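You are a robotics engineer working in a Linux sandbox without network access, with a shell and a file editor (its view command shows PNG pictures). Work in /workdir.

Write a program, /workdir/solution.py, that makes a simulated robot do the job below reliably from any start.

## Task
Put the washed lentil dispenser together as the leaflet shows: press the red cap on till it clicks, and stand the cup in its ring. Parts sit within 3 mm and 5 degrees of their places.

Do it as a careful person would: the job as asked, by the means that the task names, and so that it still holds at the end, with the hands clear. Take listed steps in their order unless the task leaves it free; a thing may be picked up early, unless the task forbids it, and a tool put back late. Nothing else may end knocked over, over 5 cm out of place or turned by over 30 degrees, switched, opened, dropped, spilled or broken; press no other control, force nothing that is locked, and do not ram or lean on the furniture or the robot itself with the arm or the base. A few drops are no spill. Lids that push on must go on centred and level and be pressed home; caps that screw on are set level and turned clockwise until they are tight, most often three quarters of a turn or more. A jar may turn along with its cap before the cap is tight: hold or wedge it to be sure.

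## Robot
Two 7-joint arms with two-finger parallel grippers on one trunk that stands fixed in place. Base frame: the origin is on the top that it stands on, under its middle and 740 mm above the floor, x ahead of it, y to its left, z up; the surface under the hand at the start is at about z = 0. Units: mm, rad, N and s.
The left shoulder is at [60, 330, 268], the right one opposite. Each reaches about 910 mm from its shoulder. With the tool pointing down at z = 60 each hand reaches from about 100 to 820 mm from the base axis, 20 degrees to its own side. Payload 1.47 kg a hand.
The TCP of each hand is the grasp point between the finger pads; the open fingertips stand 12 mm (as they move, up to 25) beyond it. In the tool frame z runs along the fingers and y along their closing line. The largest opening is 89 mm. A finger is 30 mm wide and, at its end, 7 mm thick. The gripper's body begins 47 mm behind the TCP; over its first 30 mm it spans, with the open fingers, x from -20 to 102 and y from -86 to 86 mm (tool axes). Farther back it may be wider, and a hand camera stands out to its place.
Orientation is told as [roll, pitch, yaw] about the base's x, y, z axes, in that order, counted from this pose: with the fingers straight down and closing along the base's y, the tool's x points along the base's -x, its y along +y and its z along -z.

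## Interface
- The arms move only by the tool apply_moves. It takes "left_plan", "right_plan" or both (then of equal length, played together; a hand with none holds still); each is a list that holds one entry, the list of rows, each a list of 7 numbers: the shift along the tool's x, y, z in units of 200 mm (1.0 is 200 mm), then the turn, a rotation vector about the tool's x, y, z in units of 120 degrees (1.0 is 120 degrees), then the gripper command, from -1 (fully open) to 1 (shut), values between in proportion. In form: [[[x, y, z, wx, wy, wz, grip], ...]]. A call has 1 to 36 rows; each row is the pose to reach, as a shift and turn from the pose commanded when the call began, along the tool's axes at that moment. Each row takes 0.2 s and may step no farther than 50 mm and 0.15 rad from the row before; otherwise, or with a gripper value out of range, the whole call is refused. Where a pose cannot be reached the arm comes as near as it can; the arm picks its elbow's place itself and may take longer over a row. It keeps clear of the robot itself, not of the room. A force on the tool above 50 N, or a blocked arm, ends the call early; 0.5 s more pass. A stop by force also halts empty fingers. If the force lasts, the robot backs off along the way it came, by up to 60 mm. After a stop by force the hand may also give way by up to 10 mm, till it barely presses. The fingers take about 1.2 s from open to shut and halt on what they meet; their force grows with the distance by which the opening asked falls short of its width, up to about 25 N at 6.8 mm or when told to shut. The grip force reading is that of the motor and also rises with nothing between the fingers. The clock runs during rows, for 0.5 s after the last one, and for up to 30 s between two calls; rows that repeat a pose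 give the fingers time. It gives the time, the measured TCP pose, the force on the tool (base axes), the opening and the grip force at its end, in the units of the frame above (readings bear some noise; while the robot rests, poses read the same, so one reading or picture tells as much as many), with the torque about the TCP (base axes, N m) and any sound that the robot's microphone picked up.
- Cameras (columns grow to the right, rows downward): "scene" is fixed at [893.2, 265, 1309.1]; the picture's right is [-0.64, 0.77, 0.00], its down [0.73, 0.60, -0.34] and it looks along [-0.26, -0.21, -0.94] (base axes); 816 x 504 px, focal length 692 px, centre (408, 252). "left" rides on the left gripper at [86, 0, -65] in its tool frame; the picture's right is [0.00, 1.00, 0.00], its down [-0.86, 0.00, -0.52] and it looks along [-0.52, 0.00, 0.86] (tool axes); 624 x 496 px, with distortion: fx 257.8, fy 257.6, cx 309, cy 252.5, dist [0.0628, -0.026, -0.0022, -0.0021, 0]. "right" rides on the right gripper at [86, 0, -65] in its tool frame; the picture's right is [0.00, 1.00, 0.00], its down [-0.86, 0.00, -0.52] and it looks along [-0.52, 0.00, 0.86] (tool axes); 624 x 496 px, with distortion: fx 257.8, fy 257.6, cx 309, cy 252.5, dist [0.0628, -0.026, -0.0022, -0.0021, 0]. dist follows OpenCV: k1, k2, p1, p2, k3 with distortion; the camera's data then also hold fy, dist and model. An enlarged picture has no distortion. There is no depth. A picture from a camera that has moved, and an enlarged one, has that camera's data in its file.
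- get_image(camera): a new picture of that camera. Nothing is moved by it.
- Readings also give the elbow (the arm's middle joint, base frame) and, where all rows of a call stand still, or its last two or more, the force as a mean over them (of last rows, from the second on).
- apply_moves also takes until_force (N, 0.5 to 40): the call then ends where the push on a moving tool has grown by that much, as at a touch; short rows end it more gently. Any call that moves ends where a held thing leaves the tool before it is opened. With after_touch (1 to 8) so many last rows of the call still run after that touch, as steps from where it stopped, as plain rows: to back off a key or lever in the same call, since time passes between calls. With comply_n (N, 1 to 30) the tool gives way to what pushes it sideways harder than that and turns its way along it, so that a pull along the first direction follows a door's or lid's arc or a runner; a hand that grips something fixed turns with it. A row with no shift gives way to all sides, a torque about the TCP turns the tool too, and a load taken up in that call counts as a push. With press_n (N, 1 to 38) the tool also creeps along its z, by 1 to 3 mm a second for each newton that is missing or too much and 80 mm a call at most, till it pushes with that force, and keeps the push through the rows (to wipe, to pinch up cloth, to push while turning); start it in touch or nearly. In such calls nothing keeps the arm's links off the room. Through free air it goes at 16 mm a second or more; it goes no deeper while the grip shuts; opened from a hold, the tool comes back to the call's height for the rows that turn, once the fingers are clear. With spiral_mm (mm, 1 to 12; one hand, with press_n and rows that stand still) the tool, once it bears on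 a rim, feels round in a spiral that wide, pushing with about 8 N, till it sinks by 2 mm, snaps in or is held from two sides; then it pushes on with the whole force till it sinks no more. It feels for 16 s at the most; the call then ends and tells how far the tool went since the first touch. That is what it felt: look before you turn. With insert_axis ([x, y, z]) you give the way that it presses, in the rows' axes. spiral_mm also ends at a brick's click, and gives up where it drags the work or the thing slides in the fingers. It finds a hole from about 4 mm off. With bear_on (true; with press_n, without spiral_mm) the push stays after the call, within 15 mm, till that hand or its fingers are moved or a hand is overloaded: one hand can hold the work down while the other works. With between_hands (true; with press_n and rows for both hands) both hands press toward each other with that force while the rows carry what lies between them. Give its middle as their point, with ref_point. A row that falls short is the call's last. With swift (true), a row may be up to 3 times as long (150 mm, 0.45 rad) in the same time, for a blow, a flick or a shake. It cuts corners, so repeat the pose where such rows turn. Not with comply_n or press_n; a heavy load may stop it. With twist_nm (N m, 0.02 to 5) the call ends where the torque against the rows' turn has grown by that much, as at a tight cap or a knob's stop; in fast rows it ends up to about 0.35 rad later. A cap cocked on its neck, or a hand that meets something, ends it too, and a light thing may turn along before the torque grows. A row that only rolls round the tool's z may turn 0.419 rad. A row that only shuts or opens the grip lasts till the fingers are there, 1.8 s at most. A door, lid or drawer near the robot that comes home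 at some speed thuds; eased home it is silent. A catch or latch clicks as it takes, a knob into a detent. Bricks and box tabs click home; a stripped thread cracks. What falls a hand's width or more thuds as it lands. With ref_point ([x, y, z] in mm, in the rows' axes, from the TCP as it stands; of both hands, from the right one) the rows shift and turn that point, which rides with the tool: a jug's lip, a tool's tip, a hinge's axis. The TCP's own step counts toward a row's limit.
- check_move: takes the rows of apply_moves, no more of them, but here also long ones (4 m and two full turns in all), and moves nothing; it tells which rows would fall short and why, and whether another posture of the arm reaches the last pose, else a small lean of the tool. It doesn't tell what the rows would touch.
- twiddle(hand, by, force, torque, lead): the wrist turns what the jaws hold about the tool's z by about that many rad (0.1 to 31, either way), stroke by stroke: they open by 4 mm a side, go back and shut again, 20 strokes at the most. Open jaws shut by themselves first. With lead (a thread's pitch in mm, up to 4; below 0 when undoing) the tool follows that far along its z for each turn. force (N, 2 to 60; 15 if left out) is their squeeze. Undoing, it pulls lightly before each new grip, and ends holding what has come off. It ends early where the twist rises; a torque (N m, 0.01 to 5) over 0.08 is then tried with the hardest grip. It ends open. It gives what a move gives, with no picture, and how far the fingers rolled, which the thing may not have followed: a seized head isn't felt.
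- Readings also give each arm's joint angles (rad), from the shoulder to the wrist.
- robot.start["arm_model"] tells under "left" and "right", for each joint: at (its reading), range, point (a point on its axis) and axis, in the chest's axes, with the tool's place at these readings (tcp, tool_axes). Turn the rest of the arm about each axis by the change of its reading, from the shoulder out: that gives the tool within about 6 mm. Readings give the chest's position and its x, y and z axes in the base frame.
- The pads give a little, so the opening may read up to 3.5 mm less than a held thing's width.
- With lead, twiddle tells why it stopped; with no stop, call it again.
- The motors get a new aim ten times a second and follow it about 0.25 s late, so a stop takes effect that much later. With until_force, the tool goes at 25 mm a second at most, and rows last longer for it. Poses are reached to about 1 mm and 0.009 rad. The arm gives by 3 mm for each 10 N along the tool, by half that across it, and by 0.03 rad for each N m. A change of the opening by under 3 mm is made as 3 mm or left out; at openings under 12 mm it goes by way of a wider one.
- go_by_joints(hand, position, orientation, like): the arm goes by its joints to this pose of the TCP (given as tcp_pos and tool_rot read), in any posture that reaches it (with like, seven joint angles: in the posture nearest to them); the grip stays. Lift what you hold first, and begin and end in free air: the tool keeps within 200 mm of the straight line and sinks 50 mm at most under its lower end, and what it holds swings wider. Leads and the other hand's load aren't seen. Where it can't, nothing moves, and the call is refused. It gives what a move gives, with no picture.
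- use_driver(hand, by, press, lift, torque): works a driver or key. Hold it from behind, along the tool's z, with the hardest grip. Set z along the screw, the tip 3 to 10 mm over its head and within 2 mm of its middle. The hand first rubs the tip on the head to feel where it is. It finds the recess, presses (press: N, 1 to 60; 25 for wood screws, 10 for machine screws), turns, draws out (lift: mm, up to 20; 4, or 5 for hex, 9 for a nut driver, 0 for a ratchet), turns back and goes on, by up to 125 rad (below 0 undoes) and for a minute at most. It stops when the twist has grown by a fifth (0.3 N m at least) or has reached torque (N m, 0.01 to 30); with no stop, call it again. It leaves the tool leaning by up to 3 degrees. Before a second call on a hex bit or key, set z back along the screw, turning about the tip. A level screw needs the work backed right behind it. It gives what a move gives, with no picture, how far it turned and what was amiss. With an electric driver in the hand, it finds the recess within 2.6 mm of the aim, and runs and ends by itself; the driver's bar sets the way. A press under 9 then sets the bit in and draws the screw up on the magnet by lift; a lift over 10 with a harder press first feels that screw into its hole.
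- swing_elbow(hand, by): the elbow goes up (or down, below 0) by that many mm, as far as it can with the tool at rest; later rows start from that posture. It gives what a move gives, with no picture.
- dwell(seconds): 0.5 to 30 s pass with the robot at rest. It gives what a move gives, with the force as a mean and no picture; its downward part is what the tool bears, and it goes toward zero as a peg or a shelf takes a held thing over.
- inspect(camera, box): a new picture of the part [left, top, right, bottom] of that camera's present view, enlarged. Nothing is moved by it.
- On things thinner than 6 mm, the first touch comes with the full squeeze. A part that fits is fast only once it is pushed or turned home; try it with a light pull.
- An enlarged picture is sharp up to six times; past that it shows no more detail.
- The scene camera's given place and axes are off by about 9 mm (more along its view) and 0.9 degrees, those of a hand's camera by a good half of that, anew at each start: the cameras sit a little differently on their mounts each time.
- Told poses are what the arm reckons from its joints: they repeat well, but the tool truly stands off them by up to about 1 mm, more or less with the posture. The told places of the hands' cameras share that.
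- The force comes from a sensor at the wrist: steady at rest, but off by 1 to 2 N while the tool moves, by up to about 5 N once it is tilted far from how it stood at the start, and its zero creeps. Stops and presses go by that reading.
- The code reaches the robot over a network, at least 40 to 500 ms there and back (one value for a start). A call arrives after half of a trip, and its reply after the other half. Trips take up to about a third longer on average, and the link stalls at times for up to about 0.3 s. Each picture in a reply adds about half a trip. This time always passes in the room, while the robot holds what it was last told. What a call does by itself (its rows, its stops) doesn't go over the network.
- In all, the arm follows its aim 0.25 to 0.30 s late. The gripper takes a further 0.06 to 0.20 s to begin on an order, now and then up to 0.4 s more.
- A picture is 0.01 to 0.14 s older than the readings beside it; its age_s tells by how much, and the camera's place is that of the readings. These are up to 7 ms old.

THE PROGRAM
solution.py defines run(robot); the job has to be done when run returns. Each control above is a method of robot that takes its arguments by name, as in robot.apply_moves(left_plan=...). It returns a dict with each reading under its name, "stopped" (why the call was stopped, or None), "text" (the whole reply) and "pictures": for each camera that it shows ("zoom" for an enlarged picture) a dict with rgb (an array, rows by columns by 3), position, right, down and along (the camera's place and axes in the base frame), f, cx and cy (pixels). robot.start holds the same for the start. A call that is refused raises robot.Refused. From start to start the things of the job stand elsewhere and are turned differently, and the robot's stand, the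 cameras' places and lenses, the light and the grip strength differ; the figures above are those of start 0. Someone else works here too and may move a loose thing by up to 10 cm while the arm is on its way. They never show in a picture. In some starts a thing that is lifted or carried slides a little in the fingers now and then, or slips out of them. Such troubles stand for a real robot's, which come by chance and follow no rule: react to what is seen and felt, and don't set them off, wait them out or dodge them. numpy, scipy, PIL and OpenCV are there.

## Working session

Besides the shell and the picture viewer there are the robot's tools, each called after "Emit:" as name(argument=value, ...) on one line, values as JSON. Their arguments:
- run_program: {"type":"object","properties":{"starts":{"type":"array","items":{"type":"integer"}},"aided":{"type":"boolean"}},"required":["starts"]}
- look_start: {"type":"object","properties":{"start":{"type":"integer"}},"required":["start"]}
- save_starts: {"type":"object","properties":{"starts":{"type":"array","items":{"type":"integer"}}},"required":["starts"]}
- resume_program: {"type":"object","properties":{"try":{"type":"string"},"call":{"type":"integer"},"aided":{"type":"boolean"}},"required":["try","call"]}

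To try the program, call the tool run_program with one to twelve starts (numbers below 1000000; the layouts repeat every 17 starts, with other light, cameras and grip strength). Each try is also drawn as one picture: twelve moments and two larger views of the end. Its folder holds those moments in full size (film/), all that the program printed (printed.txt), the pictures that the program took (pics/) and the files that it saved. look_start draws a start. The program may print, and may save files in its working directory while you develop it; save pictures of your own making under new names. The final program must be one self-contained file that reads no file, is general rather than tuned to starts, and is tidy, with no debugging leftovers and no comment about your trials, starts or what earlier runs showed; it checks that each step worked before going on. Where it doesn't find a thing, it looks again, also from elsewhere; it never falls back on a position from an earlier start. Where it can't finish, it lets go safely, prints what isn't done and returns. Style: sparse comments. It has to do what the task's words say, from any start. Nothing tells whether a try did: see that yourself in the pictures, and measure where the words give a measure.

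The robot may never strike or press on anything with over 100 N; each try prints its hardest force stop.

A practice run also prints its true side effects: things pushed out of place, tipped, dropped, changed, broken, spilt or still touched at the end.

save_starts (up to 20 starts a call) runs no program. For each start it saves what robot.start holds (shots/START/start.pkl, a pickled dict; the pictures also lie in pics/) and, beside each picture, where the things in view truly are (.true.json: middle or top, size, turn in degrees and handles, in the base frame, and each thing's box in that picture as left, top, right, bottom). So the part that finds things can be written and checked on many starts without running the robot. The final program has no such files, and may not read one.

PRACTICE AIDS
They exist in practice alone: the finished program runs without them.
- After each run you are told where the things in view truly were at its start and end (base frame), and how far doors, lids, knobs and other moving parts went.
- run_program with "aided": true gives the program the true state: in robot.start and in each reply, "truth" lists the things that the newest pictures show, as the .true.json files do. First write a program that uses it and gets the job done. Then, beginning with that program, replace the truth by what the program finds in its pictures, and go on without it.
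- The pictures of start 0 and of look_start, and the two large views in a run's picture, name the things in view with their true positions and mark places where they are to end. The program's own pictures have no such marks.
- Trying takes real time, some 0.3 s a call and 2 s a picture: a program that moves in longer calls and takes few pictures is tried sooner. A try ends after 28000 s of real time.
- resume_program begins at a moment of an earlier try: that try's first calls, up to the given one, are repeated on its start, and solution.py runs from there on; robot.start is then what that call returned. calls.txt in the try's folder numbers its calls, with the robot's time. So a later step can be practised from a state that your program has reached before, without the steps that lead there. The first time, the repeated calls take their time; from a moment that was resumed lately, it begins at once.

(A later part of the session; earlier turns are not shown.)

```bash
cd /workdir/dev; cat c_view.py c_vision.py; cat x_log.py; cat ed.py lg t_plan3.py fake.py t_route.py
```

```text
# ---------------------------------------------------------------- pictures

def camera_pose(picture):
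    axes = np.array([picture["right"], picture["down"], picture["along"]], float).T
    return pose(picture["position"], rot(rotvec(axes)))


def behind(balls, points, eye):
    """Which of the points the balls hide from the eye."""
    to_balls = balls[:, :3] - eye
    edge = np.sqrt(np.maximum(norm(to_balls) ** 2 - (balls[:, 3] + 1.2) ** 2, 0))
    return ((unit(points - eye) @ to_balls.T > edge) & (norm(points - eye)[..., None] > edge)).any(-1)


class View:
    """A pinhole picture and the place of its camera."""

    def __init__(self, picture, correction, hand):
        self.told = camera_pose(picture)
        self.T = self.told @ correction
        self.f, self.middle = picture["f"], np.array([picture["cx"], picture["cy"]])
        self.rgb = np.asarray(picture["rgb"], np.float32)[..., :3] / 255
        self.smooth = cv2.GaussianBlur(np.sqrt(self.rgb), (0, 0), 0.8)
        self.size = np.array(self.rgb.shape[1::-1])
        self.hand = hand

    @property
    def eye(self):
        return self.T[:3, 3]

    def project(self, points):
        local = (points - self.eye) @ self.T[:3, :3]
        return self.f * local[..., :2] / np.maximum(local[..., 2:], 1) + self.middle

    def scale(self, points):
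        """Pixels per mm."""
        return self.f / np.maximum((points - self.eye) @ self.T[:3, 2], 1)

    def on_level(self, pixels, z):
        rays = np.insert((pixels - self.middle) / self.f, 2, 1, axis=-1) @ self.T[:3, :3].T
        return self.eye + rays * (z - self.eye[2]) / np.minimum(rays[..., 2:], -1e-3)

    def shows(self, points):
        pixels = self.project(points)
        inside = ((pixels > 2) & (pixels < self.size - 3)).all(-1)
        return inside & ~behind(self.hand, points, self.eye)

    def edges(self, points, along, reach):
        """The three clearest edges across each point: offsets in mm, weights, and the way an offset is measured."""
        pixels, scale = self.project(points), self.scale(points)
        tangent = self.project(points + 0.1 * along) - pixels
        usable = norm(tangent) > 0.02 * scale
        tangent = unit(tangent)
        normal = tangent[:, ::-1] * (1, -1)
        stride = max(0.6, np.median(scale) * reach / 40)
        count = int(reach * np.median(scale) / stride) + 3
        steps = stride * np.arange(-count, count + 1)
        profile = 0
        for slide in np.linspace(-1, 1, 5) * np.clip(np.median(scale), 1.5, 5):
            spots = np.float32(pixels[:, None] + normal[:, None] * steps[:, None] + tangent[:, None] * slide)
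            profile = profile + cv2.remap(self.smooth, spots, None, cv2.INTER_LINEAR, borderMode=cv2.BORDER_REPLICATE)
        slope = norm(profile[:, 2:] - profile[:, :-2]) / 10
        before, here, after = slope[:, :-2], slope[:, 1:-1], slope[:, 2:]
        peaks = np.where((here > before) & (here >= after), here, 0)
        offsets = steps[2:-2] + 0.5 * stride * (before - after) / np.minimum(before - 2 * here + after, -1e-9)
        peaks = np.clip(peaks - 1.5 * np.percentile(slope, 30, axis=1, keepdims=True) - 0.001, 0, None)
        weights = peaks / (peaks + 0.006) * usable[:, None]
        best = np.argsort(-weights / (1 + (steps[2:-2] / steps[-1]) ** 2), axis=1)[:, :3]
        lean = (normal * (pixels - self.middle)).sum(1) / self.f
        return (np.take_along_axis(offsets, best, 1) / scale[:, None], np.take_along_axis(weights, best, 1),
                np.c_[normal, -lean] @ self.T[:3, :3].T)

    def edge_maps(self, point, radius, step):
        """Edge strength round a point for each of eight directions, spread by the search step."""
        scale = self.scale(point)
        shrink = min(1.0, 3 / (step * scale))
        middle, half = self.project(point), 1.2 * radius * scale
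        low = np.clip(middle - half, 0, self.size - 12).astype(int)
        high = np.clip(middle + half, low + 12, self.size).astype(int)
        crop = self.smooth[low[1]:high[1], low[0]:high[0]]
        crop = cv2.resize(crop, None, fx=shrink, fy=shrink, interpolation=cv2.INTER_AREA)
        gx, gy = (cv2.Sobel(crop, -1, k, 1 - k) / 8 for k in (1, 0))
        xx, yy, xy = (cv2.blur((a * b).sum(-1), (3, 3)) for a, b in ((gx, gx), (gy, gy), (gx, gy)))
        strength, direction = np.sqrt(np.hypot(xx - yy, 2 * xy)), np.arctan2(2 * xy, xx - yy) / 2
        strength = strength / (strength + 0.012)
        maps = []
        for k in range(8):
            fitting = np.float32(strength * np.cos(direction - k * np.pi / 8) ** 16)
            fitting = np.clip(fitting - 0.7 * cv2.GaussianBlur(fitting, (0, 0), 5), 0, None)
            maps.append(cv2.GaussianBlur(cv2.dilate(fitting, np.ones((3, 3))), (0, 0), 0.4 * step * scale * shrink))
        return np.array(maps), low, shrink

    def paint(self, colour):
        """How much each pixel looks like the colour; the table's wood sets the shade and the colour cast."""
        logs = np.log(cv2.GaussianBlur(self.rgb, (0, 0), 1.2) + 0.02)
        tones = np.stack([logs[..., 0] - logs[..., 1], logs[..., 2] - logs[..., 1], logs[..., 1]])
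        wood = (np.abs(tones[0] - tones[1] - 0.65) < 0.3) & (tones[2] > np.median(tones[2]) - 0.3)
        cast = np.median(tones[:, wood if wood.mean() > 0.05 else ~wood], axis=1) - (0.22, -0.44, 0)
        red, blue, light = tones - np.clip(cast, (-0.08, -0.08, -3), 0.08)[:, None, None]
        plain = ramp(np.abs(red), 0.3, 0.2) * ramp(np.abs(blue + 0.08), 0.27, 0.17)
        if colour == "clear":
            teal = np.float32(-0.85 * red - 0.52 * blue - 0.04)
            ground = np.where((light > -0.8) & (np.abs(teal) < 0.12), teal, 0)
            coarse = cv2.resize(ground, None, fx=0.125, fy=0.125, interpolation=cv2.INTER_AREA)
            teal = teal - cv2.resize(median_filter(coarse, 21), tuple(self.size))
            return ramp(teal, 0.015, 0.05) * ramp(teal, 0.22, 0.15) * ramp(light, -0.8, -0.5)
        if colour == "white":
            ground = cv2.morphologyEx(np.float32(light), cv2.MORPH_OPEN, np.ones((15, 15)))
            return plain * np.maximum(ramp(light, 0.05, 0.3), ramp(light - ground, 0.15, 0.4) * ramp(light, -0.4, -0.1))
        return {
            "green": ramp(red, -0.12, -0.25) * ramp(blue, 0.15, 0.05),
            "blue": ramp(blue, 0.1, 0.25) * ramp(red, 0, -0.1),
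            "orange": ramp(red, 0.35, 0.48) * ramp(blue + 0.5 * red, -0.05, -0.2),
            "red": ramp(red, 0.45, 0.65) * ramp(blue + 0.5 * red, -0.05, 0.1),
            "black": plain * ramp(light, -0.6, -0.95),
            "grey": ramp(red - blue, 0.25, 0.15) * ramp(red, -0.25, -0.15) * ramp(light, -0.8, -0.5),
        }[colour]


def ramp(value, low, high):
    return np.clip((value - low) / (high - low), 0, 1)


def lookup(image, pixels):
    columns, rows = np.moveaxis(np.clip(pixels + 0.5, 0, np.array(image.shape[::-1]) - 1).astype(int), -1, 0)
    return image[rows, columns]


# ---------------------------------------------------------------- finding things

Match = namedtuple("Match", "T quality seen information")


def best(matches):
    return max(matches, key=lambda match: match.quality)


def edge_rows(name, T, views, covers, reach):
    """Edges near the model's visible ones, and how a small move of the model shifts it across them."""
    rows, shape = [], SHAPES[name]
    for view in views:
        points, along, visible = shape.outline(apply(inv(T), view.eye))
        points, along = apply(T, points), along @ T[:3, :3].T
        visible &= view.shows(points)
        for other, place in covers.items():
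            if other != name:
                visible &= ~SHAPES[other].hides(apply(inv(place), points), apply(inv(place), view.eye), 0.3)
        if visible.sum() > 5:
            points = points[visible]
            offsets, weights, across = view.edges(points, along[visible], reach)
            rows.append((offsets, weights, np.c_[across, np.cross(points - T[:3, 3], across)], 1 / view.scale(points)))
    return [np.concatenate(column) for column in zip(*rows)]


def fit(name, guess, views, covers, mm=3.0, degrees=4.0, axes=np.eye(3)):
    """The pose near the guess at which the model's edges lie best on those in the views."""
    spread = np.r_[np.ones(3) * mm, np.radians(np.ones(3) * degrees)]
    frame = np.kron(np.eye(2), axes)
    prior = frame @ np.diag(spread ** -2) @ frame.T
    wide = np.clip(1.5 * spread[:3].max() + spread[3:].max() * SHAPES[name].radius, 2.5, 25)
    T = guess
    for reach, starts in ((wide, 30), (max(2.5, wide / 3), 12), (2.0, 1)):
        rows = edge_rows(name, T, views, covers, reach)
        if not rows:
            return Match(guess, 0.0, 0, prior)
        offsets, weights, J, pixel = rows
        home, trust = difference(T, guess), np.minimum(1, 0.5 / pixel)
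        steps = (RNG.normal(size=(starts, 6)) * spread * 0.7 * reach / wide) @ frame.T
        steps[0] = 0
        for width in np.geomspace(reach / 4, max(0.3, reach / 12), 8):
            misses = offsets - (steps @ J.T)[..., None]
            likely = weights * np.exp(-0.5 * (misses / np.maximum(width, 0.7 * pixel)[:, None]) ** 2)
            shares = likely / (likely.sum(-1, keepdims=True) + 0.15) * weights * trust[:, None]
            information = (J.T * shares.sum(-1)[:, None]) @ J
            pull = (shares * misses).sum(-1) @ J + (home - steps) @ prior
            steps = steps + np.linalg.solve(information + prior, pull[..., None])[..., 0]
        support = likely.max(-1) @ trust
        k = np.argmax(0.3 * support - 0.5 * (((steps - home) @ prior) * (steps - home)).sum(1))
        T = nudged(T, steps[k])
    return Match(T, support[k] / trust.sum(), len(J) / len(SHAPES[name].samples), information[k])


def sweep(name, poses, spot, span, views, count=5):
    """The best few of these poses, each tried at all places round the spot."""
    shape = SHAPES[name]
    step = np.clip(shape.radius / 20, 1.2, 7)
    grid = np.arange(-span, span + step / 2, step)
    shifts = np.array([(x, y, 0) for x, y in product(grid, grid) if np.hypot(x, y) <= span])
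    poses = at(*spot[:2]) @ poses
    middle = apply(poses, shape.centre).mean(0)
    scores = np.zeros((len(poses), len(shifts)), np.float32)
    for view in views:
        maps, corner, shrink = view.edge_maps(middle, shape.radius + span, step)
        points, along, visible = shape.outline(apply(inv(poses), view.eye), len(shape.samples) // 130 + 1)
        points, along = apply(poses, points), along @ np.swapaxes(poses[:, :3, :3], 1, 2)
        pixels = view.project(points)
        tangent = view.project(points + 0.1 * along) - pixels
        bins = np.round(np.arctan2(tangent[..., 0], -tangent[..., 1]) * 8 / np.pi).astype(int) % 8
        moves = np.round((view.project(middle + shifts) - view.project(middle)) * shrink).astype(int)
        rim = np.abs(moves).max() + 1
        maps = np.pad(maps, ((0, 0), (2 * rim, 2 * rim), (2 * rim, 2 * rim)))
        _, height, width = maps.shape
        cells = np.clip((pixels - corner + 0.5) * shrink + 2 * rim, rim, (width - rim, height - rim)).astype(int)
        index = (bins * height + cells[..., 1]) * width + cells[..., 0]
        for k in range(len(poses)):
            scores[k] += maps.ravel()[index[k, visible[k], None] + moves @ (1, width)].mean(0)
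    found = []
    for k in np.argsort(-scores.max(1))[:60]:
        T = pose(shifts[scores[k].argmax()]) @ poses[k]
        if len(found) < count and not any(near(T, other, 3 * step, 14) for other in found):
            found.append(T)
    return found


def resting_poses(name, upset=False):
    """Poses round the origin in which the thing can lie, level or tipped on a board's edge."""
    shape, kind = SHAPES[name], KINDS[name]
    attitudes = kind.upset if upset else kind.usual
    yaw_step = np.clip(350 / shape.radius, 2, 12)
    poses = []
    for attitude in attitudes:
        yaws = np.arange(0, 360 if upset else kind.yaws, yaw_step)
        for tip in [np.eye(4)] + [turn(rot(Z * k * np.pi / 2) @ X, kind.tip) for k in range(4 if kind.tip else 0)]:
            T = tip @ attitude @ pose(-shape.centre)
            T = at(z=5 * (name in SEATS) - apply(T, shape.corners)[:, 2].min()) @ T
            poses += [turn(Z, yaw) @ T for yaw in yaws]
    return np.array(poses)


def colour_spots(name, views, places, count=3):
    """Free places on the table where the wide views show a patch of the thing's colour and size."""
    kind = KINDS[name]
    spots = np.stack(np.meshgrid(np.arange(60, 900, 4.0), np.arange(-800, 800, 4.0), [kind.height]), -1)[:, :, 0]
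    total, seen = np.zeros((2, *spots.shape[:2]), np.float32)
    vivid = kind.colour in ("red", "orange", "blue")
    others = {other: place for other, place in places.items() if other in KINDS and other != name
              and "board" not in other + name and (not vivid or other == "leaflet" or KINDS[other].colour == kind.colour)}
    for view in views:
        shown = view.shows(spots)
        for other, place in others.items():
            outline = cv2.convexHull(np.int32(view.project(apply(place, SHAPES[other].corners)).clip(-5000, 5000)))
            shown &= lookup(cv2.fillConvexPoly(np.zeros(view.size[::-1]), outline, 1), view.project(spots)) == 0
        total += lookup(view.paint(kind.colour), view.project(spots)) * shown
        seen += shown
    patch, size = np.where(seen > 0, total / np.maximum(seen, 1), 1), kind.patch / 8
    ground = cv2.morphologyEx(cv2.dilate(patch, np.ones((3, 3))), cv2.MORPH_OPEN, np.ones((int(size) * 2 + 21,) * 2))
    patch = (patch - ground).clip(0) * (seen > 0) * (spots[..., 0] < 780)
    patch = cv2.GaussianBlur(patch, (0, 0), 0.6 * size) - 0.9 * cv2.GaussianBlur(patch, (0, 0), 1.6 * size)
    found = []
    while len(found) < count and patch.max() > 0.02:
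        found.append(spots.reshape(-1, 3)[patch.argmax()])
        patch[norm(spots - found[-1]) < 0.8 * kind.patch + 15] = 0
    return found


def best_match(name, spot, views, covers, upset=False):
    """The best pose of the thing round the spot, whichever way it is turned."""
    loose = name in SEATS
    slack = (max(4, SHAPES[name].radius / 15), 6) if loose else ((8, 8, 3), (0.3, 0.3, 2))
    matches = []
    for T in sweep(name, resting_poses(name, upset), spot, KINDS[name].span, views):
        match = fit(name, T, views, covers, *slack)
        sunk = loose and apply(match.T, SHAPES[name].corners)[:, 2].min() < -4.5
        matches.append(match._replace(quality=match.quality * (1 - 0.15 * upset - 0.3 * sunk)))
    return best(matches)


def mount_correction(views, matches):
    """The camera's offset from its told place, such that all views put the thing in one place on the table."""
    posture_noise = np.diag([0.1] * 3 + [2e-6] * 3)
    roots = [np.linalg.cholesky(inv(inv(m.information + 1e-3 * np.eye(6)) + posture_noise)).T for m in matches]
    seen = [inv(view.T) @ match.T for view, match in zip(views, matches)]

    def misses(x):
        correction, T = nudged(LEVEL, x[:6]), nudged(matches[0].T, x[6:])
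        rows = [root @ difference(view.told @ correction @ S, T) for view, S, root in zip(views, seen, roots)]
        return np.concatenate(rows + [x[:6] / (4, 4, 8, 0.01, 0.01, 0.01), T[2, [0, 1, 3]] / (0.003, 0.003, 1.5)])

    x = least_squares(misses, np.zeros(12), x_scale=[1, 1, 1, 0.003, 0.003, 0.003] * 2).x
    return nudged(LEVEL, x[:6]), nudged(matches[0].T, x[6:])


# ======== development logging
import pickle, time, traceback, os, sys
np.set_printoptions(suppress=True,precision=1,linewidth=170)
NAMES={'stand':'dispenser stand','tray':'drip tray','housing':'wheel housing','wheel':'paddle wheel','axle':'knob axle','cap':'axle cap','hopper':'lentil hopper','sieve':'stone sieve','lid':'hopper lid','cup':'portion cup','leaflet':'dispenser leaflet','left board':'wheel board','right board':'hopper board','basket':'clothes basket'}
_L=dict(n=0,pic=0,truth={},clock=0,t0=time.process_time(),job=None)
_f=open('log.txt','w');_sees=open('sees.pkl','wb');_matches=open('matches.pkl','wb')
def log(*a): _print('%d'%_L['n'],*a,file=_f,flush=True)
_print=print
def say(*a): log('PRINT',*a);_print(_L['n'],len(_L['job'].fitted),*[str(x)[:90] for x in a])
def _v(v): return ','.join('%g'%(round(float(x),1)+0) for x in v)
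def _d(A,B):
    d=difference(A,B);return '%s|%s'%(_v(d[:3]),_v(np.degrees(d[3:])))
_call=Link.call
def call(self,control,**k):
    try: r=_call(self,control,**k)
    except Setback as e: log('REFUSED',e);raise
    _L['n']+=1;_L['clock']=r.get('clock',_L['clock'])
    for t in r.get('truth',[]) or []: _L['truth'][t['name']]=t
    if control=='apply_moves':
        o={a:b for a,b in k.items() if 'plan' not in a}
        for s in('left','right'):
            if s+'_plan' in k and (o or r['stopped'] or not np.any(np.abs(np.array(k[s+'_plan'][0])[:,:6])>1e-6)) and len(k)-len(o)==1:
                log('  move',s,len(k[s+'_plan'][0]),o,'->',_v(r[s+'_tcp_pos']),'F',_v(r[s+'_wrist_force']),'gap',r[s+'_finger_gap'],r['stopped'] or '')
    if 'heard' in r['text']: log('  HEARD',r['text'].partition('heard')[2][:60].replace('\n',' '))
    if r['stopped'] and 'as much as was asked' not in r['stopped']: log('  STOP',control,r['stopped'])
    return r
Link.call=call
_look=Arm.look
def look(self,points):
    v=_look(self,points);v.n=_L['n'];v.pic=self.link.reading['pictures']['zoom'];return v
Arm.look=look
def _truth(n,T):
    t=_L['truth'].get(NAMES[n])
    if not t or T is None: return ''
    return 'err %s y %.1f/%d t %.1f/%d'%(_v(apply(T,SHAPES[n].centre)-t['centre']),heading(T[:3,0]),t['yaw'],angle(T[:3,2],Z),t['tilt'])
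def _overlay(v,n,T,tag):
    if not hasattr(v,'im'): v.im=np.ascontiguousarray((v.rgb[...,::-1]*255).astype(np.uint8))
    P,D,ok=SHAPES[n].outline(apply(inv(T),v.eye));P=apply(T,P)
    for u in v.project(P[ok&v.shows(P)]): cv2.circle(v.im,tuple(int(q) for q in u*8),8,(255,0,255) if tag else (0,255,255),-1,cv2.LINE_AA,3)
    cv2.imwrite('o%04d.jpg'%v.n,v.im,[cv2.IMWRITE_JPEG_QUALITY,85])
_fit=fit
def fit(name,guess,views,covers,*a):
    m=_fit(name,guess,views,covers,*a)
    if sys._getframe(1).f_code.co_name=='match' and len(a)>2 and a[0][0]==5: _L['slides']=_L.get('slides',[])+['%.2f'%m.quality]
    elif sys._getframe(1).f_code.co_name=='match':
        j=_L['job'];held=any(x.held==name for x in j.arms)
        log('see',name,'held' if held else '','q %.2f seen %.2f'%(m.quality,m.seen),'d',_d(guess,m.T),_truth(name,m.T))
        _overlay(views[-1],name,m.T,held);v=views[-1]
        pickle.dump(dict(n=v.n,name=name,T=m.T,q=m.quality,held=held,covers=covers,told=v.told,cam=v.T,f=v.f,mid=v.middle,hand=v.hand,truth=_L['truth'].get(NAMES[name]),fitted=list(j.fitted)),_sees);_sees.flush()
    return m
_bm=best_match
def best_match(name,spot,views,covers,upset=False):
    m=_bm(name,spot,views,covers,upset)
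    pickle.dump(dict(n=[v.n for v in views],name=name,spot=spot,upset=upset,T=m.T,q=m.quality,covers=covers,cams=[(v.T,v.f,v.middle,v.hand) for v in views],truth=_L['truth'].get(NAMES[name])),_matches);_matches.flush()
    log('match',name,spot,'upset' if upset else '',len(views),'q %.2f seen %.2f'%(m.quality,m.seen),_truth(name,m.T));return m
def _wrap(cls,name,show):
    f=getattr(cls,name)
    def g(self,*a,**k):
        try: r=f(self,*a,**k)
        except Setback as e: log(name,'SETBACK',e);raise
        show(self,r,*a);return r
    setattr(cls,name,g)
def _way(w): return w and '%s cost %.1f grip %s z %s lean %.0f'%(w.arm.side,w.cost,w.grip.T[:3,3],w.grip.T[:3,2],angle(w.tools[1][:3,2],-Z))
_wrap(Eyes,'calibrate',lambda s,r,arm:log('calibrated',arm.side,_d(np.eye(4),arm.correction),_truth('stand',s.places['stand'])))
_wrap(Job,'plan',lambda s,r,name:log('NO PLAN',name) if not r else log('PLAN',name,'%.1f'%r[0],_way(r[1]),'DOWN',r[2] and r[2].part[:3,3]))
def _held(s,r,arm,*a):
    if _L.get('slides'): log('slides',*_L.pop('slides'),'->',_truth(arm.held,arm.T@arm.hold))
_wrap(Eyes,'see_held',_held)
def _save(s,r,*a):
    j=_L['job'];pickle.dump(dict(places=dict(j.places),fitted=list(j.fitted),cor=[x.correction for x in j.arms],open=[x.opening for x in j.arms],held=[(x.held,x.hold,x.held and tuple(x.pinch)) for x in j.arms]),open('state%04d.pkl'%_L['n'],'wb'));log('STATE',j.fitted,a)
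_wrap(Eyes,'survey',_save);_wrap(Job,'confirm',lambda s,r,arm,n:_save(s,r,n))
_init=Job.__init__
def init(self,robot):
    if robot.start['clock']>1:
        robot.start['pictures']={s:robot.get_image(camera=s)['pictures'][s] for s in('left','right')}
    _init(self,robot);_L['job']=self
    if os.path.exists('/workdir/dev/resume.pkl') and robot.start['clock']>1:
        d=pickle.load(open('/workdir/dev/resume.pkl','rb'));self.places.update(d['places']);self.fitted+=d['fitted']
        for x,c,o,h in zip(self.arms,d['cor'],d['open'],d['held']): x.correction,x.opening=c,o;x.held,x.hold,x.pinch=h[0],h[1],h[0] and Grip(*h[2])
        self.eyes.survey=lambda:None
Job.__init__=init
_run=run
def run(robot):
    globals()['print']=say
    try: _run(robot)
    except Exception: log(traceback.format_exc());_print(traceback.format_exc().strip().split('\n')[-1][-200:])
    log('END');_print('calls',_L['n'],'clock',_L['clock'],'cpu %.0f'%(time.process_time()-_L['t0']))
def sub(f,a,b,n=1):
    f='/workdir/dev/'+f;s=open(f).read();assert a in s,(f,a);open(f,'w').write(s.replace(a,b) if n==0 else s.replace(a,b,n))
def block(f,start,end,new):
    "replace from start up to (not including) end"
    f='/workdir/dev/'+f;s=open(f).read();i=s.index(start);j=s.index(end,i+1) if end else len(s);open(f,'w').write(s[:i]+new+s[j:])
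#!/bin/bash
# lg RUN FROM TO [pattern]
awk -v a=$2 -v b=$3 '$1+0>=a && $1+0<=b' /workdir/runs/$1/log.txt | grep -E "${4:-.}" | grep -v '^[0-9]* match' | cut -c1-${W:-150}
from t_plan import *
S.log=lambda *a:None
def job_of(st):
    f=Fake(st);j=Job(f);tr=truth_of(st)
    for n in NAMES:
        if NAMES[n] in tr: j.places[n]=true_pose(n,tr)
    for n in('wheel','axle','cap'): j.places[n+' rest']=j.places[n]
    return j,tr
if __name__=='__main__':
  only=sys.argv[1].split(',')
  for st in map(int,sys.argv[2:]):
    j,tr=job_of(st);out=[];t=time.time()
    for n in SEATS:
        if n in only or only==['all']:
            try:
                p=j.plan(n);fits=j.fits(n)
                out.append('%s %.1f%s%s fit %.1f %s'%(n,p.cost,p.take.arm.side[0],' VIA' if p.down else '',cheapest(fits).cost,sorted({w.offsets[0][:2] for w in fits}) if n in('tray','cup') else ''))
            except Setback as e: out.append(str(e).upper())
        j.places[n]=j.seat(n);j.fitted.append(n)
    print(st,'yaw',tr['dispenser stand']['yaw'],' | '.join(out),'%.0fs'%(time.time()-t),flush=True)
import pickle,json,numpy as np,sys
sys.path.insert(0,'/workdir')
import solution as S
from solution import *
np.set_printoptions(suppress=True,precision=2,linewidth=170)
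def truth_of(st):
    th={}
    for c in('scene','left','right'):
        for t in json.load(open(f'/workdir/shots/{st}/pics/000_{c}.true.json'))['things']: th[t['name']]=t
    return th
class Fake:
    class Refused(Exception): pass
    def __init__(s,st):
        s.start=pickle.load(open(f'/workdir/shots/{st}/start.pkl','rb'));s.start['truth']=list(truth_of(st).values())
        s.r=dict(s.start);chest=pose(s.r['chest position'],np.array(s.r['chest axes']).T)
        s.c={n:Chain(s.r['arm_model'][n],chest) for n in('left','right')};s.calls=0
    def set(s,n,q):
        T=s.c[n].forward(np.array(q))[0]@DOWN
        s.r[n+'_joint angles']=list(q);s.r[n+'_tcp_pos']=T[:3,3];s.r[n+'_tool_rot']=Rotation.from_matrix(T[:3,:3]).as_euler('xyz')
    def go_by_joints(s,hand,position,orientation,like): s.calls+=1;s.set(hand,like);return s.r
    def dwell(s,seconds): return s.r
    def inspect(s,camera,box): return {**s.r,'pictures':{'zoom':s.start['pictures'][camera]}}
if __name__=='__main__':
    import os;os.chdir('/tmp')
    for st in map(int,sys.argv[1:]): f=Fake(st);S.run(f);print('calls',f.calls)
from t_plan import *
run='/workdir/runs/035_start18'
f,w,arms,tr=setup(1)
d=pickle.load(open(run+'/state0714.pkl','rb'));w.places.clear();w.places.update(d['places']);w.fitted+=d['fitted']
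R,L=arms
def tool(n): return camera_pose(json.load(open(f'{run}/pics/{n}_zoom.json')))
sees=[]
fh=open(run+'/sees.pkl','rb')
while 1:
    try: sees.append(pickle.load(fh))
    except EOFError: break
for s in sees:
    if s['n'] in(738,742): print(s['n'],s['name'],s['held'],s['T'][:3,3],(s['told']@inv(L.mount))[:3])
A,B=[[s for s in sees if s['n']==n][0] for n in(738,742)]
TA,TB=A['told']@inv(L.mount),B['told']@inv(L.mount)
w.places.pop('lid');L.held='lid';L.hold=inv(TA)@A['T'];f.r['left_finger_gap']=23.5;L.link.reading['left_finger_gap']=23.5
f.set('right',R.home);L.link.reading.update(f.r)
qa=L.chain.follow(L.chain.postures(TA[None])[0],TA)[0];qb=L.chain.follow(L.chain.postures(TB[None])[0],TB)[0]
print(qa,qb,sep='\n')
for i in range(3):
    qs=np.linspace(qa[i],qb[i],15);T=L.chain.forward(qs)[0]
    print(np.c_[(T@L.hold)[:,:3,3],L.room(qs)].T.round())
print({n:w.places[n][:3,3] for n in('hopper','sieve')})
```

```bash
cd /workdir/dev; ls /workdir/runs | tail -12; for r in 037_start25 037_start32 037_start29; do echo == $r; n=$(grep -n "PLAN tray" /workdir/runs/$r/log.txt | head -1 | cut -d: -f2 | awk '{print $1}'); m=$(grep "STATE \['tray'\]" /workdir/runs/$r/log.txt | head -1 | awk '{print $1}'); echo $n $m; W=165 ./lg $r $n $((n+75)) | head -48; done
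```

```text
036_start23
036_start24
036_start27
037_start25
037_start26
037_start28
037_start29
037_start30
037_start31
037_start32
037_start33
037_start41
== 037_start25
65 170
65 STATE [] ()
65 PLAN tray 1.1 right cost 1.1 grip [  0.  -57.2  36.1] z [ 0.  0. -1.] lean 6 DOWN None
66   move right 1 {} -> 316.2,-590.8,494.5 F -0.1,-0.6,0.1 gap 50.1 
70 see tray  q 0.54 seen 0.57 d 0.8,-0.4,-1.2|-0.8,-1.2,0.1 err 0.7,-0.6,0.5 y 47.9/48 t 5.0/6
73 see tray  q 0.53 seen 0.58 d 0.3,0,-0.2|0.1,0,-0.1 err 0.9,-0.6,0.3 y 47.8/48 t 5.1/6
76 see tray  q 0.51 seen 0.46 d -0.3,-0.1,-0.5|0.2,0.2,0 err 0.7,-0.7,-0.2 y 47.8/48 t 5.3/6
80   move right 12 {'until_force': 6} -> 668.4,-479.3,38 F -0.3,0,0.2 gap 50.1 
82 see tray  q 0.46 seen 0.41 d 0,0.7,-0.4|0.2,0.2,-0.1 err 0.8,-0.1,-0.6 y 47.6/48 t 5.4/6
83   move right 1 {} -> 668.5,-479.7,38.3 F -0.2,0.1,0.3 gap 32.1 
87 see tray held q 0.45 seen 0.24 d -1,-1.3,-0.8|-0.3,0.1,0.9 err 0,-0.9,-1.7 y 48.5/47 t 5.0/5
87 slides 0.34 0.30 0.31 0.35 0.25 0.36 0.42 0.27 0.30 0.31 0.32 0.19 -> err 0,-0.9,-1.7 y 48.5/47 t 5.0/5
91 see tray held q 0.43 seen 0.24 d 0,-0.4,-0.5|-0.1,0.1,0.3 err -0.1,-1.5,-0.9 y 42.8/41 t 0.2/1
92 see stand  q 0.62 seen 0.08 d -1.7,1.1,-0.6|0,0,-0.1 err -1.8,0.8,-2.1 y 42.2/42 t 0.1/0
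95 see tray held q 0.45 seen 0.24 d -0.5,0.2,0.2|0.1,0.1,-0.1 err -0.8,-1.5,-0.3 y 42.3/41 t 0.3/1
95 see stand  q 0.56 seen 0.08 d -1.5,0.8,-0.2|-0.1,0,-0.1 err -1.7,0.4,-1.8 y 42.2/42 t 0.1/0
98 see tray held q 0.41 seen 0.24 d 0.9,-0.7,-2.4|-2.3,-1.9,0.2 err 0,-1.2,-0.4 y 42.5/41 t 2.9/3
98 see stand  q 0.46 seen 0.11 d -1.1,1.3,0.3|0,0,-0.2 err -1.2,0.9,-1.3 y 42.1/42 t 0.1/0
99   move right 1 {'until_force': 7} -> 647.4,-83.2,61.4 F 0,0,-0.5 gap 32.1 
103 see tray held q 0.40 seen 0.24 d 0.3,-0.6,-2.4|-2.3,-1.9,-0.1 err -0.5,-0.8,-0.3 y 41.8/40 t 0.0/1
103 see stand  q 0.46 seen 0.10 d -1.2,0.9,0.4|0,0,0.2 err -1.3,0.5,-1.2 y 42.5/42 t 0.1/0
108 see tray held q 0.39 seen 0.24 d 0.6,-0.8,-2.6|-2.3,-2,0.1 err 0.2,-1.8,-0.4 y 42.6/41 t 0.3/1
108 see stand  q 0.45 seen 0.10 d -1.1,0.8,0.3|0,0,0.1 err -1.1,0.5,-1.3 y 42.5/42 t 0.1/0
112   move right 4 {'until_force': 5} -> 649.9,-82.6,52.3 F 0.4,-0.5,0.7 gap 32.1 
113   move right 22 {'until_force': 7, 'comply_n': 3} -> 592.5,-19.3,54.6 F -0.2,-1.9,5.2 gap 32.1 
114   move right 7 {'until_force': 4} -> 584.3,-10,55 F 1.5,-2,5.7 gap 32.1 
117   move right 3 {'until_force': 4} -> 581.9,-10.7,49.8 F -1.2,-1,0.8 gap 32.1 stopped in row 3 (right hand): the force on the tool changed by as much as was asked
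117 entered tray [-0.7  4.1  0.8]
118   move right 1 {} -> 582.2,-9.6,49.7 F -0.1,-0.5,0.2 gap 50.1 
123 see stand  q 0.51 seen 0.36 d -0.3,0.5,-0.1|0,0,-0.1 err -0.4,0,-1.7 y 42.2/42 t 0.1/0
124 see stand  q 0.51 seen 0.36 d 0,0.1,0|0,0,0 err -0.3,0.1,-1.7 y 42.2/42 t 0.1/0
124 see tray  q 0.48 seen 0.42 d -0.9,3.2,2.4|3.2,2.4,-0.7 err 0,1.2,-1.8 y 41.6/41 t 4.2/4
124 confirm tray 0.4,7.8,3.6|4.1,-0.2,-0.6
124 confirm SETBACK the tray is not home
124 PRINT Setback: the tray is not home.
127 see tray  q 0.55 seen 0.49 d 0.1,-1,1.4|-0.2,0.3,0 err 0.1,0.3,-0.4 y 41.6/41 t 4.3/4
130 see tray  q 0.53 seen 0.59 d 0.5,-0.1,-0.1|-0.2,-0.1,-0.1 err 0.7,0.2,-0.5 y 41.6/41 t 4.1/4
133 see tray  q 0.50 seen 0.48 d -0.2,0,-0.3|0.2,0,0 err 0.5,0.1,-0.8 y 41.5/41 t 4.3/4
136   move right 12 {'until_force': 6} -> 579.8,-7.1,48.9 F 0,-0.2,0.5 gap 50.1 
138 see tray  q 0.44 seen 0.36 d -0.7,0.8,-0.4|0.1,0,0 err -0.2,0.9,-1.2 y 41.6/41 t 4.3/4
139   move right 1 {} -> 580,-7.3,49.2 F 0.1,-0.2,0.5 gap 32.1 
== 037_start32
72 240
72 STATE [] ()
72 PLAN tray 1.9 right cost 1.9 grip [  0.  -53.7  35.8] z [ 0.   0.2 -1. ] lean 10 DOWN None
74   move right 1 {} -> 350.2,-340.2,398.2 F -0.4,0.3,0.2 gap 50.0 
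78 see tray  q 0.48 seen 0.59 d -1.8,0.6,0.1|0.1,-0.6,0 err 0,0.2,0.1 y -21.2/-21 t 0.4/0
81 see tray  q 0.51 seen 0.59 d 0.2,0,0.1|-0.1,0.1,0 err 0.2,0.2,0.2 y -21.1/-21 t 0.3/0
84 see tray  q 0.46 seen 0.44 d -0.4,0,0.3|0.1,0.1,0.2 err -0.1,0.2,0.5 y -21.0/-21 t 0.2/0
88   move right 12 {'until_force': 6} -> 619.8,-421.4,44.9 F -0.7,0.6,0.6 gap 50.0 
90 see tray  q 0.46 seen 0.37 d 0.1,0,-0.1|-0.4,0.2,0.1 err 0,0.3,0.5 y -20.9/-21 t 0.4/0
91   move right 1 {} -> 619.7,-421.8,45 F -0.3,-0.4,0.4 gap 31.8 
95 see tray held q 0.54 seen 0.21 d 0.6,0.1,0.4|0.3,-0.1,-0.3 err -0.6,0.1,0.7 y -21.1/-21 t 0.2/0
95 slides 0.55 0.34 0.37 0.31 0.19 0.37 0.54 0.35 0.38 0.33 0.23 0.31 -> err -0.6,0.1,0.7 y -21.1/-21 t 0.2/0
98 see tray held q 0.50 seen 0.22 d 0,-1.1,-0.2|-0.2,0.1,-0.1 err -0.5,-0.1,0.6 y -8.2/-8 t 0.4/0
99 see stand  q 0.57 seen 0.41 d -1,0,-0.2|0,0.1,0.1 err -0.5,-0.5,-1 y -7.9/-8 t 0.1/0
103 see tray held q 0.47 seen 0.21 d 0.3,-0.2,0.1|-0.2,0,0 err -0.3,0.4,1 y -8.0/-8 t 0.3/0
103 see stand  q 0.49 seen 0.14 d -0.4,2.1,0.4|-0.1,0.1,0.3 err -0.9,1.6,-0.7 y -7.7/-8 t 0.2/0
106 see tray held q 0.53 seen 0.21 d 0.2,0.1,-0.4|-0.8,0,0.2 err -0.1,0.3,0.3 y -7.8/-8 t 0.9/0
106 see stand  q 0.36 seen 0.14 d 1.1,2.2,0.2|-0.1,0,0.5 err 0.5,1.7,-0.9 y -7.5/-8 t 0.1/0
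111 see tray held q 0.49 seen 0.21 d 0.2,0.3,-0.5|-0.8,0.1,0.2 err -0.5,0.4,0.3 y -7.6/-8 t 0.3/1
111 see stand  q 0.34 seen 0.13 d 1,2.4,0.2|0,0,0.3 err 0.5,1.9,-0.9 y -7.6/-8 t 0.1/0
115   move right 6 {'until_force': 5} -> 439.4,-33.2,54.8 F -0.4,0.4,0.2 gap 31.8 stopped in row 6 (right hand): the force on the tool changed by as much as was aske
116   move right 5 {'until_force': 7, 'comply_n': 3} -> 440.4,-17.7,54.8 F -0.8,0.1,-0.2 gap 31.8 
117   move right 7 {'until_force': 4} -> 442.5,-4.9,55.6 F -1.5,-1,3.1 gap 31.8 
119   move right 4 {'until_force': 4} -> 442.5,-5.1,55.6 F -1,-0.2,1 gap 31.8 stopped in row 3 (right hand): the force on the tool changed by as much as was asked; t
120   move right 4 {'until_force': 4} -> 442.9,-4.9,55.6 F -0.1,0.5,1.3 gap 31.8 stopped in row 3 (right hand): the force on the tool changed by as much as was asked
120 blocked tray [1.2 4.3 7.6]
123 see tray held q 0.37 seen 0.23 d 0.3,-0.4,1.8|1.5,-0.4,0.5 err -0.7,-0.5,-1.3 y -7.0/-8 t 2.2/5
124 slides 0.40 0.34 0.23 0.32 0.26 0.15 0.41 0.35 0.30 0.37 0.33 0.17 -> err -0.7,-0.5,-1.3 y -7.0/-8 t 2.2/5
124 see stand  q 0.30 seen 0.13 d 1,-0.8,-0.2|0,0,0.4 err 0.5,-1.4,-1.3 y -7.5/-8 t 0.1/0
125   move right 1 {'until_force': 7} -> 437.8,-34.8,65.9 F -0.3,0.4,0.2 gap 31.8 
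129 see tray held q 0.38 seen 0.22 d 0.2,0.2,1.6|1.5,-0.2,0.5 err -1,-0.2,-1.3 y -7.4/-8 t 0.3/3
129 see stand  q 0.43 seen 0.11 d 0.3,2.1,1|0,0,0.2 err -0.2,1.6,-0.1 y -7.7/-8 t 0.2/0
134 see tray held q 0.35 seen 0.22 d 0.4,0.3,1.6|0.9,-0.2,0.4 err -0.6,0.4,-1.1 y -7.8/-9 t 0.6/3
134 see stand  q 0.34 seen 0.12 d 0.9,-0.9,0.1|0,0,0.3 err 0.3,-1.4,-0.9 y -7.7/-8 t 0.1/0
135   move right 1 {'until_force': 7} -> 438,-35.7,66.2 F -0.5,0.2,0.1 gap 31.8 
138   move right 6 {'until_force': 5} -> 438.2,-35.4,52.4 F -1.1,0,0.5 gap 31.8 stopped in row 6 (right hand): the force on the tool changed by as much as was asked;
139   move right 5 {'until_force': 7, 'comply_n': 3} -> 439.9,-19.7,53.9 F -2.7,-1.1,3.5 gap 31.8 
140   move right 7 {'until_force': 4} -> 440.2,-14.3,54.2 F -2.6,0.3,2.6 gap 31.8 stopped in row 5 (right hand): the force on the tool changed by as much as was aske
141   move right 4 {'until_force': 4} -> 440.7,-14.5,54.6 F -2.4,-0.1,3 gap 31.8 stopped in row 3 (right hand): the force on the tool changed by as much as was asked
144   move right 4 {'until_force': 4} -> 439.3,-15,50 F -0.6,-0.1,1 gap 31.8 stopped in row 4 (right hand): the force on the tool changed by as much as was asked; th
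145   move right 2 {'until_force': 4} -> 439.3,-15.2,50 F -0.7,-0.3,1.4 gap 31.8 stopped in row 2 (right hand): the force on the tool changed by as much as was asked
145 blocked tray [-1.1 -4.   2.6]
== 037_start29
64 256
64 STATE [] ()
64 PLAN tray 1.1 right cost 1.1 grip [  0.  -57.2  36.1] z [ 0.  0. -1.] lean 0 DOWN None
65   move right 1 {} -> 317.2,-590.2,494.1 F 0.3,0,-0.6 gap 50.1 
69 see tray  q 0.62 seen 0.57 d -1.2,-0.5,0.5|0.1,0,0.3 err 1.4,0.7,0.2 y -57.7/-58 t 0.0/0
72 see tray  q 0.55 seen 0.58 d -0.6,-0.3,0.4|0,0.2,0 err 0.9,0.4,0.6 y -57.7/-58 t 0.2/0
75 see tray  q 0.50 seen 0.46 d -0.3,-0.2,0.6|-0.2,-0.2,0.2 err 0.5,0.2,1.2 y -57.5/-58 t 0.2/0
79   move right 12 {'until_force': 6} -> 588.5,-425.5,46.1 F 0.4,0.2,-0.4 gap 50.1 
81 see tray  q 0.50 seen 0.42 d -0.1,-0.2,-0.1|0.1,-0.1,0 err 0.4,0,1 y -57.5/-58 t 0.2/0
82   move right 1 {} -> 588.5,-425.5,46.2 F 0.4,0.1,-0.2 gap 31.9 
86 see tray held q 0.48 seen 0.24 d 0.4,-0.3,0.2|0.2,0.1,0.2 err -0.3,0,0.9 y -57.3/-58 t 0.1/0
86 slides 0.39 0.24 0.28 0.32 0.30 0.21 0.35 0.18 0.21 0.32 0.30 0.17 -> err -0.3,0,0.9 y -57.3/-58 t 0.1/0
89 see tray held q 0.38 seen 0.25 d 0,1.2,-1.6|0.2,-0.2,-0.6 err 1,1.4,0 y 56.6/57 t 0.4/0
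89 slides 0.31 0.20 0.24 0.38 0.29 0.17 0.37 0.25 0.21 0.35 0.26 0.16 -> err 1,1.4,0 y 56.6/57 t 0.4/0
90 see stand  q 0.56 seen 0.07 d -6.7,4.1,-3.5|0,0,0 err -6.2,4.7,-4 y 57.5/57 t 0.1/0
93 see tray held q 0.40 seen 0.25 d 0,0.3,-0.1|0.1,0,-0.3 err 0.4,1.7,-0.4 y 57.5/58 t 0.2/1
93 see stand  q 0.66 seen 0.07 d 0.1,0.2,-0.1|0,0,-0.1 err -6.2,5,-4.1 y 57.4/57 t 0.1/0
96 see tray held q 0.39 seen 0.25 d -0.2,0.1,-0.1|0.1,-0.1,-0.1 err 1,1.8,-0.5 y 57.7/58 t 0.3/1
96 see stand  q 0.39 seen 0.13 d -1.7,-1.2,0.4|0,0.1,0.1 err -7.9,3.5,-3.5 y 57.6/57 t 0.1/0
101 see tray held q 0.38 seen 0.25 d -0.4,0.3,0|0,-0.2,-0.1 err 0.7,1.7,0.2 y 57.8/58 t 0.2/0
101 see stand  q 0.38 seen 0.13 d -1.9,-1,0.5|0,0.1,0.3 err -8.1,3.7,-3.5 y 57.8/57 t 0.0/0
105   move right 4 {'until_force': 5} -> 656.2,-91.1,50.7 F 0.4,0.3,0.6 gap 31.9 
106   move right 22 {'until_force': 7, 'comply_n': 3} -> 592.3,-47.9,51.1 F -0.5,1.1,1.6 gap 31.9 stopped in row 21 (right hand): the force on the tool changed by as
107   move right 3 {'until_force': 7, 'comply_n': 3} -> 585.8,-43.9,51.1 F 1.6,0.6,-0.6 gap 31.9 
108   move right 7 {'until_force': 4} -> 577.7,-39.2,51 F 0.9,0.4,0.4 gap 31.9 stopped in row 7 (right hand): the force on the tool changed by as much as was asked; 
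109   move right 3 {'until_force': 4} -> 577.9,-39,51.1 F 0.8,0.4,0.2 gap 31.9 stopped in row 3 (right hand): the force on the tool changed by as much as was asked; 
110   move right 2 {'until_force': 4} -> 578.1,-38.8,51 F 0.3,-0.1,0.5 gap 31.9 stopped in row 2 (right hand): the force on the tool changed by as much as was asked;
111   move right 2 {'until_force': 4} -> 578.2,-38.8,51 F 0.2,0.3,0.8 gap 31.9 stopped in row 2 (right hand): the force on the tool changed by as much as was asked; 
111 blocked tray [ 2.2 -0.7  3.1]
114 see tray held q 0.17 seen 0.25 d 0.5,-0.3,0.2|1.4,2.2,-0.1 err 1.4,1,-7.9 y 57.8/58 t 2.6/9
115 slides 0.33 0.30 0.58 0.29 0.31 0.20 0.33 0.26 0.60 0.42 0.35 0.19 -> err 5.1,-1.6,4.8 y 58.7/58 t 20.2/9
115 see stand  q 0.14 seen 0.01 d 0.5,-0.3,0|0,0,-0.6 err -5.8,4.4,-4 y 56.9/57 t 0.1/0
116   move right 4 {'until_force': 7} -> 646.3,-83.5,65.1 F 0.4,0.1,0.3 gap 31.9 
120 see tray held q 0.43 seen 0.27 d -1.5,0.5,0.7|-1.1,-2.3,0.1 err 2.8,0,2.6 y 57.6/57 t 2.6/7
120 see stand  q 0.08 seen 0.02 d 0.3,0.5,0|0,0,0.5 err -5.9,5.3,-4 y 58.0/57 t 0.1/0
121   move right 1 {'until_force': 7} -> 649.3,-85,61.2 F 0.3,0.3,-0.7 gap 31.9 
125 see tray held q 0.41 seen 0.27 d -1.3,0.6,0.5|-1,-2.2,0.2 err 2.4,-0.7,2.1 y 57.6/57 t 0.3/4
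125 see stand  q 0.07 seen 0.02 d 0.2,0.3,0|0,0,0.3 err -6.1,5,-4 y 57.8/57 t 0.1/0
129   move right 4 {'until_force': 5} -> 649.4,-84.8,52.9 F 0.4,-0.3,1.7 gap 31.9 
130   move right 22 {'until_force': 7, 'comply_n': 3} -> 592.3,-49.8,52.4 F 0.4,0.3,0.7 gap 31.9 stopped in row 20 (right hand): the force on the tool changed by as 
131   move right 6 {'until_force': 7, 'comply_n': 3} -> 591.9,-49.8,52.9 F 0.4,-0.1,-0.7 gap 31.9 stopped in row 3 (right hand): the force on the tool changed by as 
131 blocked tray [ -0.3 -28.    3.8]
134 see tray held q 0.34 seen 0.25 d -0.7,0.7,0.8|-1,-1.5,0.3 err 3.6,-0.4,-0.4 y 57.9/58 t 0.6/1
134 see stand  q 0.00 seen 0.01 d 0,0,0|0,0,0 err -6.2,4.7,-4 y 57.5/57 t 0.1/0
139 see tray held q 0.33 seen 0.25 d -0.7,0.7,0.7|-1,-1.7,0.3 err 3.7,-1,-0.1 y 57.4/57 t 0.1/2
139 see stand  q 0.07 seen 0.02 d 0.5,0.9,0|0,0,0.6 err -5.7,5.6,-4 y 58.1/57 t 0.1/0
```

```bash
cd /workdir/runs/037_start25; ls | grep -v '^o0\|^state' ; cat printed.txt | tail -20; grep -h "confirm \(sieve\|lid\|hopper\|housing\|cup\) " ../037_*/log.txt | awk '{print $3,$4}' | sort | tr '\n' ';' | cut -c1-2500; echo; grep -h "review \(lid\|sieve\)" ../037_*/log.txt | cut -c1-140
```

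```text
calls.txt
film
film.png
log.txt
matches.pkl
pics
printed.txt
sees.pkl
solution.py
124 0 Setback: the tray is not home.
634 8 Setback: the cup is not where it should be.
707 8 Setback: the right hand fell short: stopped in row 1 (right hand): the force on the tool c
789 9 The dispenser is put together.
calls 789 clock 1007.1 cpu 138
cup -0.4,-1.2,-0.4|-0.1,-0.2,-0.3;cup -0.5,-0.2,-0.5|0,0,-0.5;cup -0.7,-0.8,0.6|0.4,0.2,0.7;cup -1.5,1.5,0.7|0.3,0.8,0.4;cup -1.8,-1.8,1|-1.5,0.4,0.9;cup -2.4,-0.4,-0.2|-1.4,0.2,-1;cup 0.8,-2,0.8|-0.4,0.5,-0.2;cup 0.9,-1,-0.7|-1.4,-0.3,-0.3;hopper -0.1,0.2,0.2|0.4,-0.1,0.3;hopper -0.2,-0.1,-0.5|0.3,-0.1,-0.1;hopper -0.5,-0.2,0.3|0,0.5,0;hopper -0.6,-0.6,0.1|-0.3,0.7,0.1;hopper -0.8,-0.3,0.8|-0.1,0.3,0.1;hopper 0,0.3,-0.1|-0.2,-0.2,-0.1;hopper 0.1,0.3,0.3|0.5,-0.1,0.2;hopper 0.5,-0.1,0.2|-0.2,-0.3,0.2;housing -0.1,0.1,-1.1|0.1,0,0;housing -0.1,0.3,-1|0,0,0;housing -0.2,0,-1.1|-0.3,0.3,0;housing -0.3,-0.4,-1|-0.3,0.1,-0.1;housing -0.4,-0.5,-0.7|0.1,-0.1,0.3;housing -0.5,-0.9,-1.5|-0.2,0.1,0;housing 0,-0.6,-0.7|0.2,0,-0.4;housing 0,0.1,0.2|-0.2,-0.1,0.2;housing 0.3,-0.1,-0.6|0.1,-0.1,-0.1;lid -0.2,0.3,-0.8|0.5,-0.4,0.2;lid -0.2,1.4,-1.6|0.4,-0.4,1.3;lid -0.4,-0.8,1.2|-0.5,-0.2,0.4;lid -0.7,-0.9,0.5|-0.3,0.6,0;lid -1.3,-1.4,-0.2|-0.3,0.6,0.2;lid 0.7,1,-0.2|0.2,0.1,0;lid 1,-0.2,2.3|0.1,0.2,0;lid 1,0.5,-0.3|0.3,-0.2,-0.2;sieve -0.1,0,-0.5|-0.4,0.1,-0.7;sieve -0.9,-0.9,-0.8|-0.1,0.4,-1.2;sieve -1.1,-0.3,-0.3|0.2,0.4,-1.3;sieve -1.2,1,0.1|-0.1,-0.8,0;sieve 0,-0.2,-1.4|0,-0.5,0.3;sieve 0.2,-0.7,-0.5|0.2,-0.2,0;sieve 0.8,-0.5,0.3|-0.4,-0.7,-0.2;sieve 0.8,0.1,-0.9|0,-0.7,-0.4;

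787 review sieve q 0.50 seen 0.47 -0.5,3.1,3.7|0.3,1,-0.1 -0.1,5.3,236.1|0.7,-0.3,0.2
787 review lid q 0.50 seen 2.06 -0.4,2.9,0.3|0.2,0,-0.1 -1.2,4.3,248.3|-0.3,-0.4,0.1
645 review sieve q 0.44 seen 0.54 0.7,-0.5,4.7|0.1,-0.7,-0.5 -1.3,4.3,237.1|-0.2,0.9,0.3
645 review lid q 0.53 seen 2.16 0.2,0.5,0.4|0.2,0,-0.1 -0.7,4.4,247.6|-0.4,0.5,0.7
771 review sieve q 0.77 seen 0.10 -0.5,0.6,2.7|0.8,1.4,0.2 1.2,2.2,234.4|1.5,0.1,-0.3
771 review lid q 0.44 seen 2.07 0,0,-0.3|0.1,0.3,0.1 0.5,0.7,247.7|-0.3,-0.1,0.1
644 review sieve q 0.29 seen 0.95 0.7,0.6,4.8|-0.9,-0.1,-0.3 0.6,2.6,236.8|0.9,0.2,-0.4
644 review lid q 0.49 seen 2.01 1,0.2,1.5|0.3,0,0.2 1.5,3.6,248.3|0.1,0.2,-0.1
984 review sieve q 0.47 seen 0.38 -0.2,2.7,5.5|0.8,1.3,0.1 1.4,6.2,236.7|1.1,-0.6,0.1
984 review lid q 0.42 seen 2.12 -0.3,0.4,1|-0.5,-0.1,0 0.2,5,249.4|-0.6,0,0
700 review sieve q 0.42 seen 0.66 1,0.2,3.7|1.6,0.5,0.4 0.9,3.2,236.2|1.5,-0.2,0.5
700 review lid q 0.45 seen 2.09 1.1,0.1,1.8|0.2,-0.1,0.2 -0.5,1.7,249|-0.1,-0.4,0.5
542 review sieve q 0.33 seen 1.41 1,1.3,6.5|0,0.5,1.4 0.4,1.6,238|-0.4,-0.3,0.8
542 review lid q 0.42 seen 2.04 1,2.6,3.9|1.2,0,-0.1 -0.3,1.8,248.8|-0.8,0.2,0.6
630 review sieve q 0.33 seen 0.93 -0.2,0.9,4.2|-0.5,-0.3,0 -0.3,2,237.4|0.4,0.6,-0.3
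630 review lid q 0.41 seen 2.11 -0.4,1.5,0.3|0.8,0.1,0.1 -0.6,1.8,247.7|-0.4,0.7,-0.1
```

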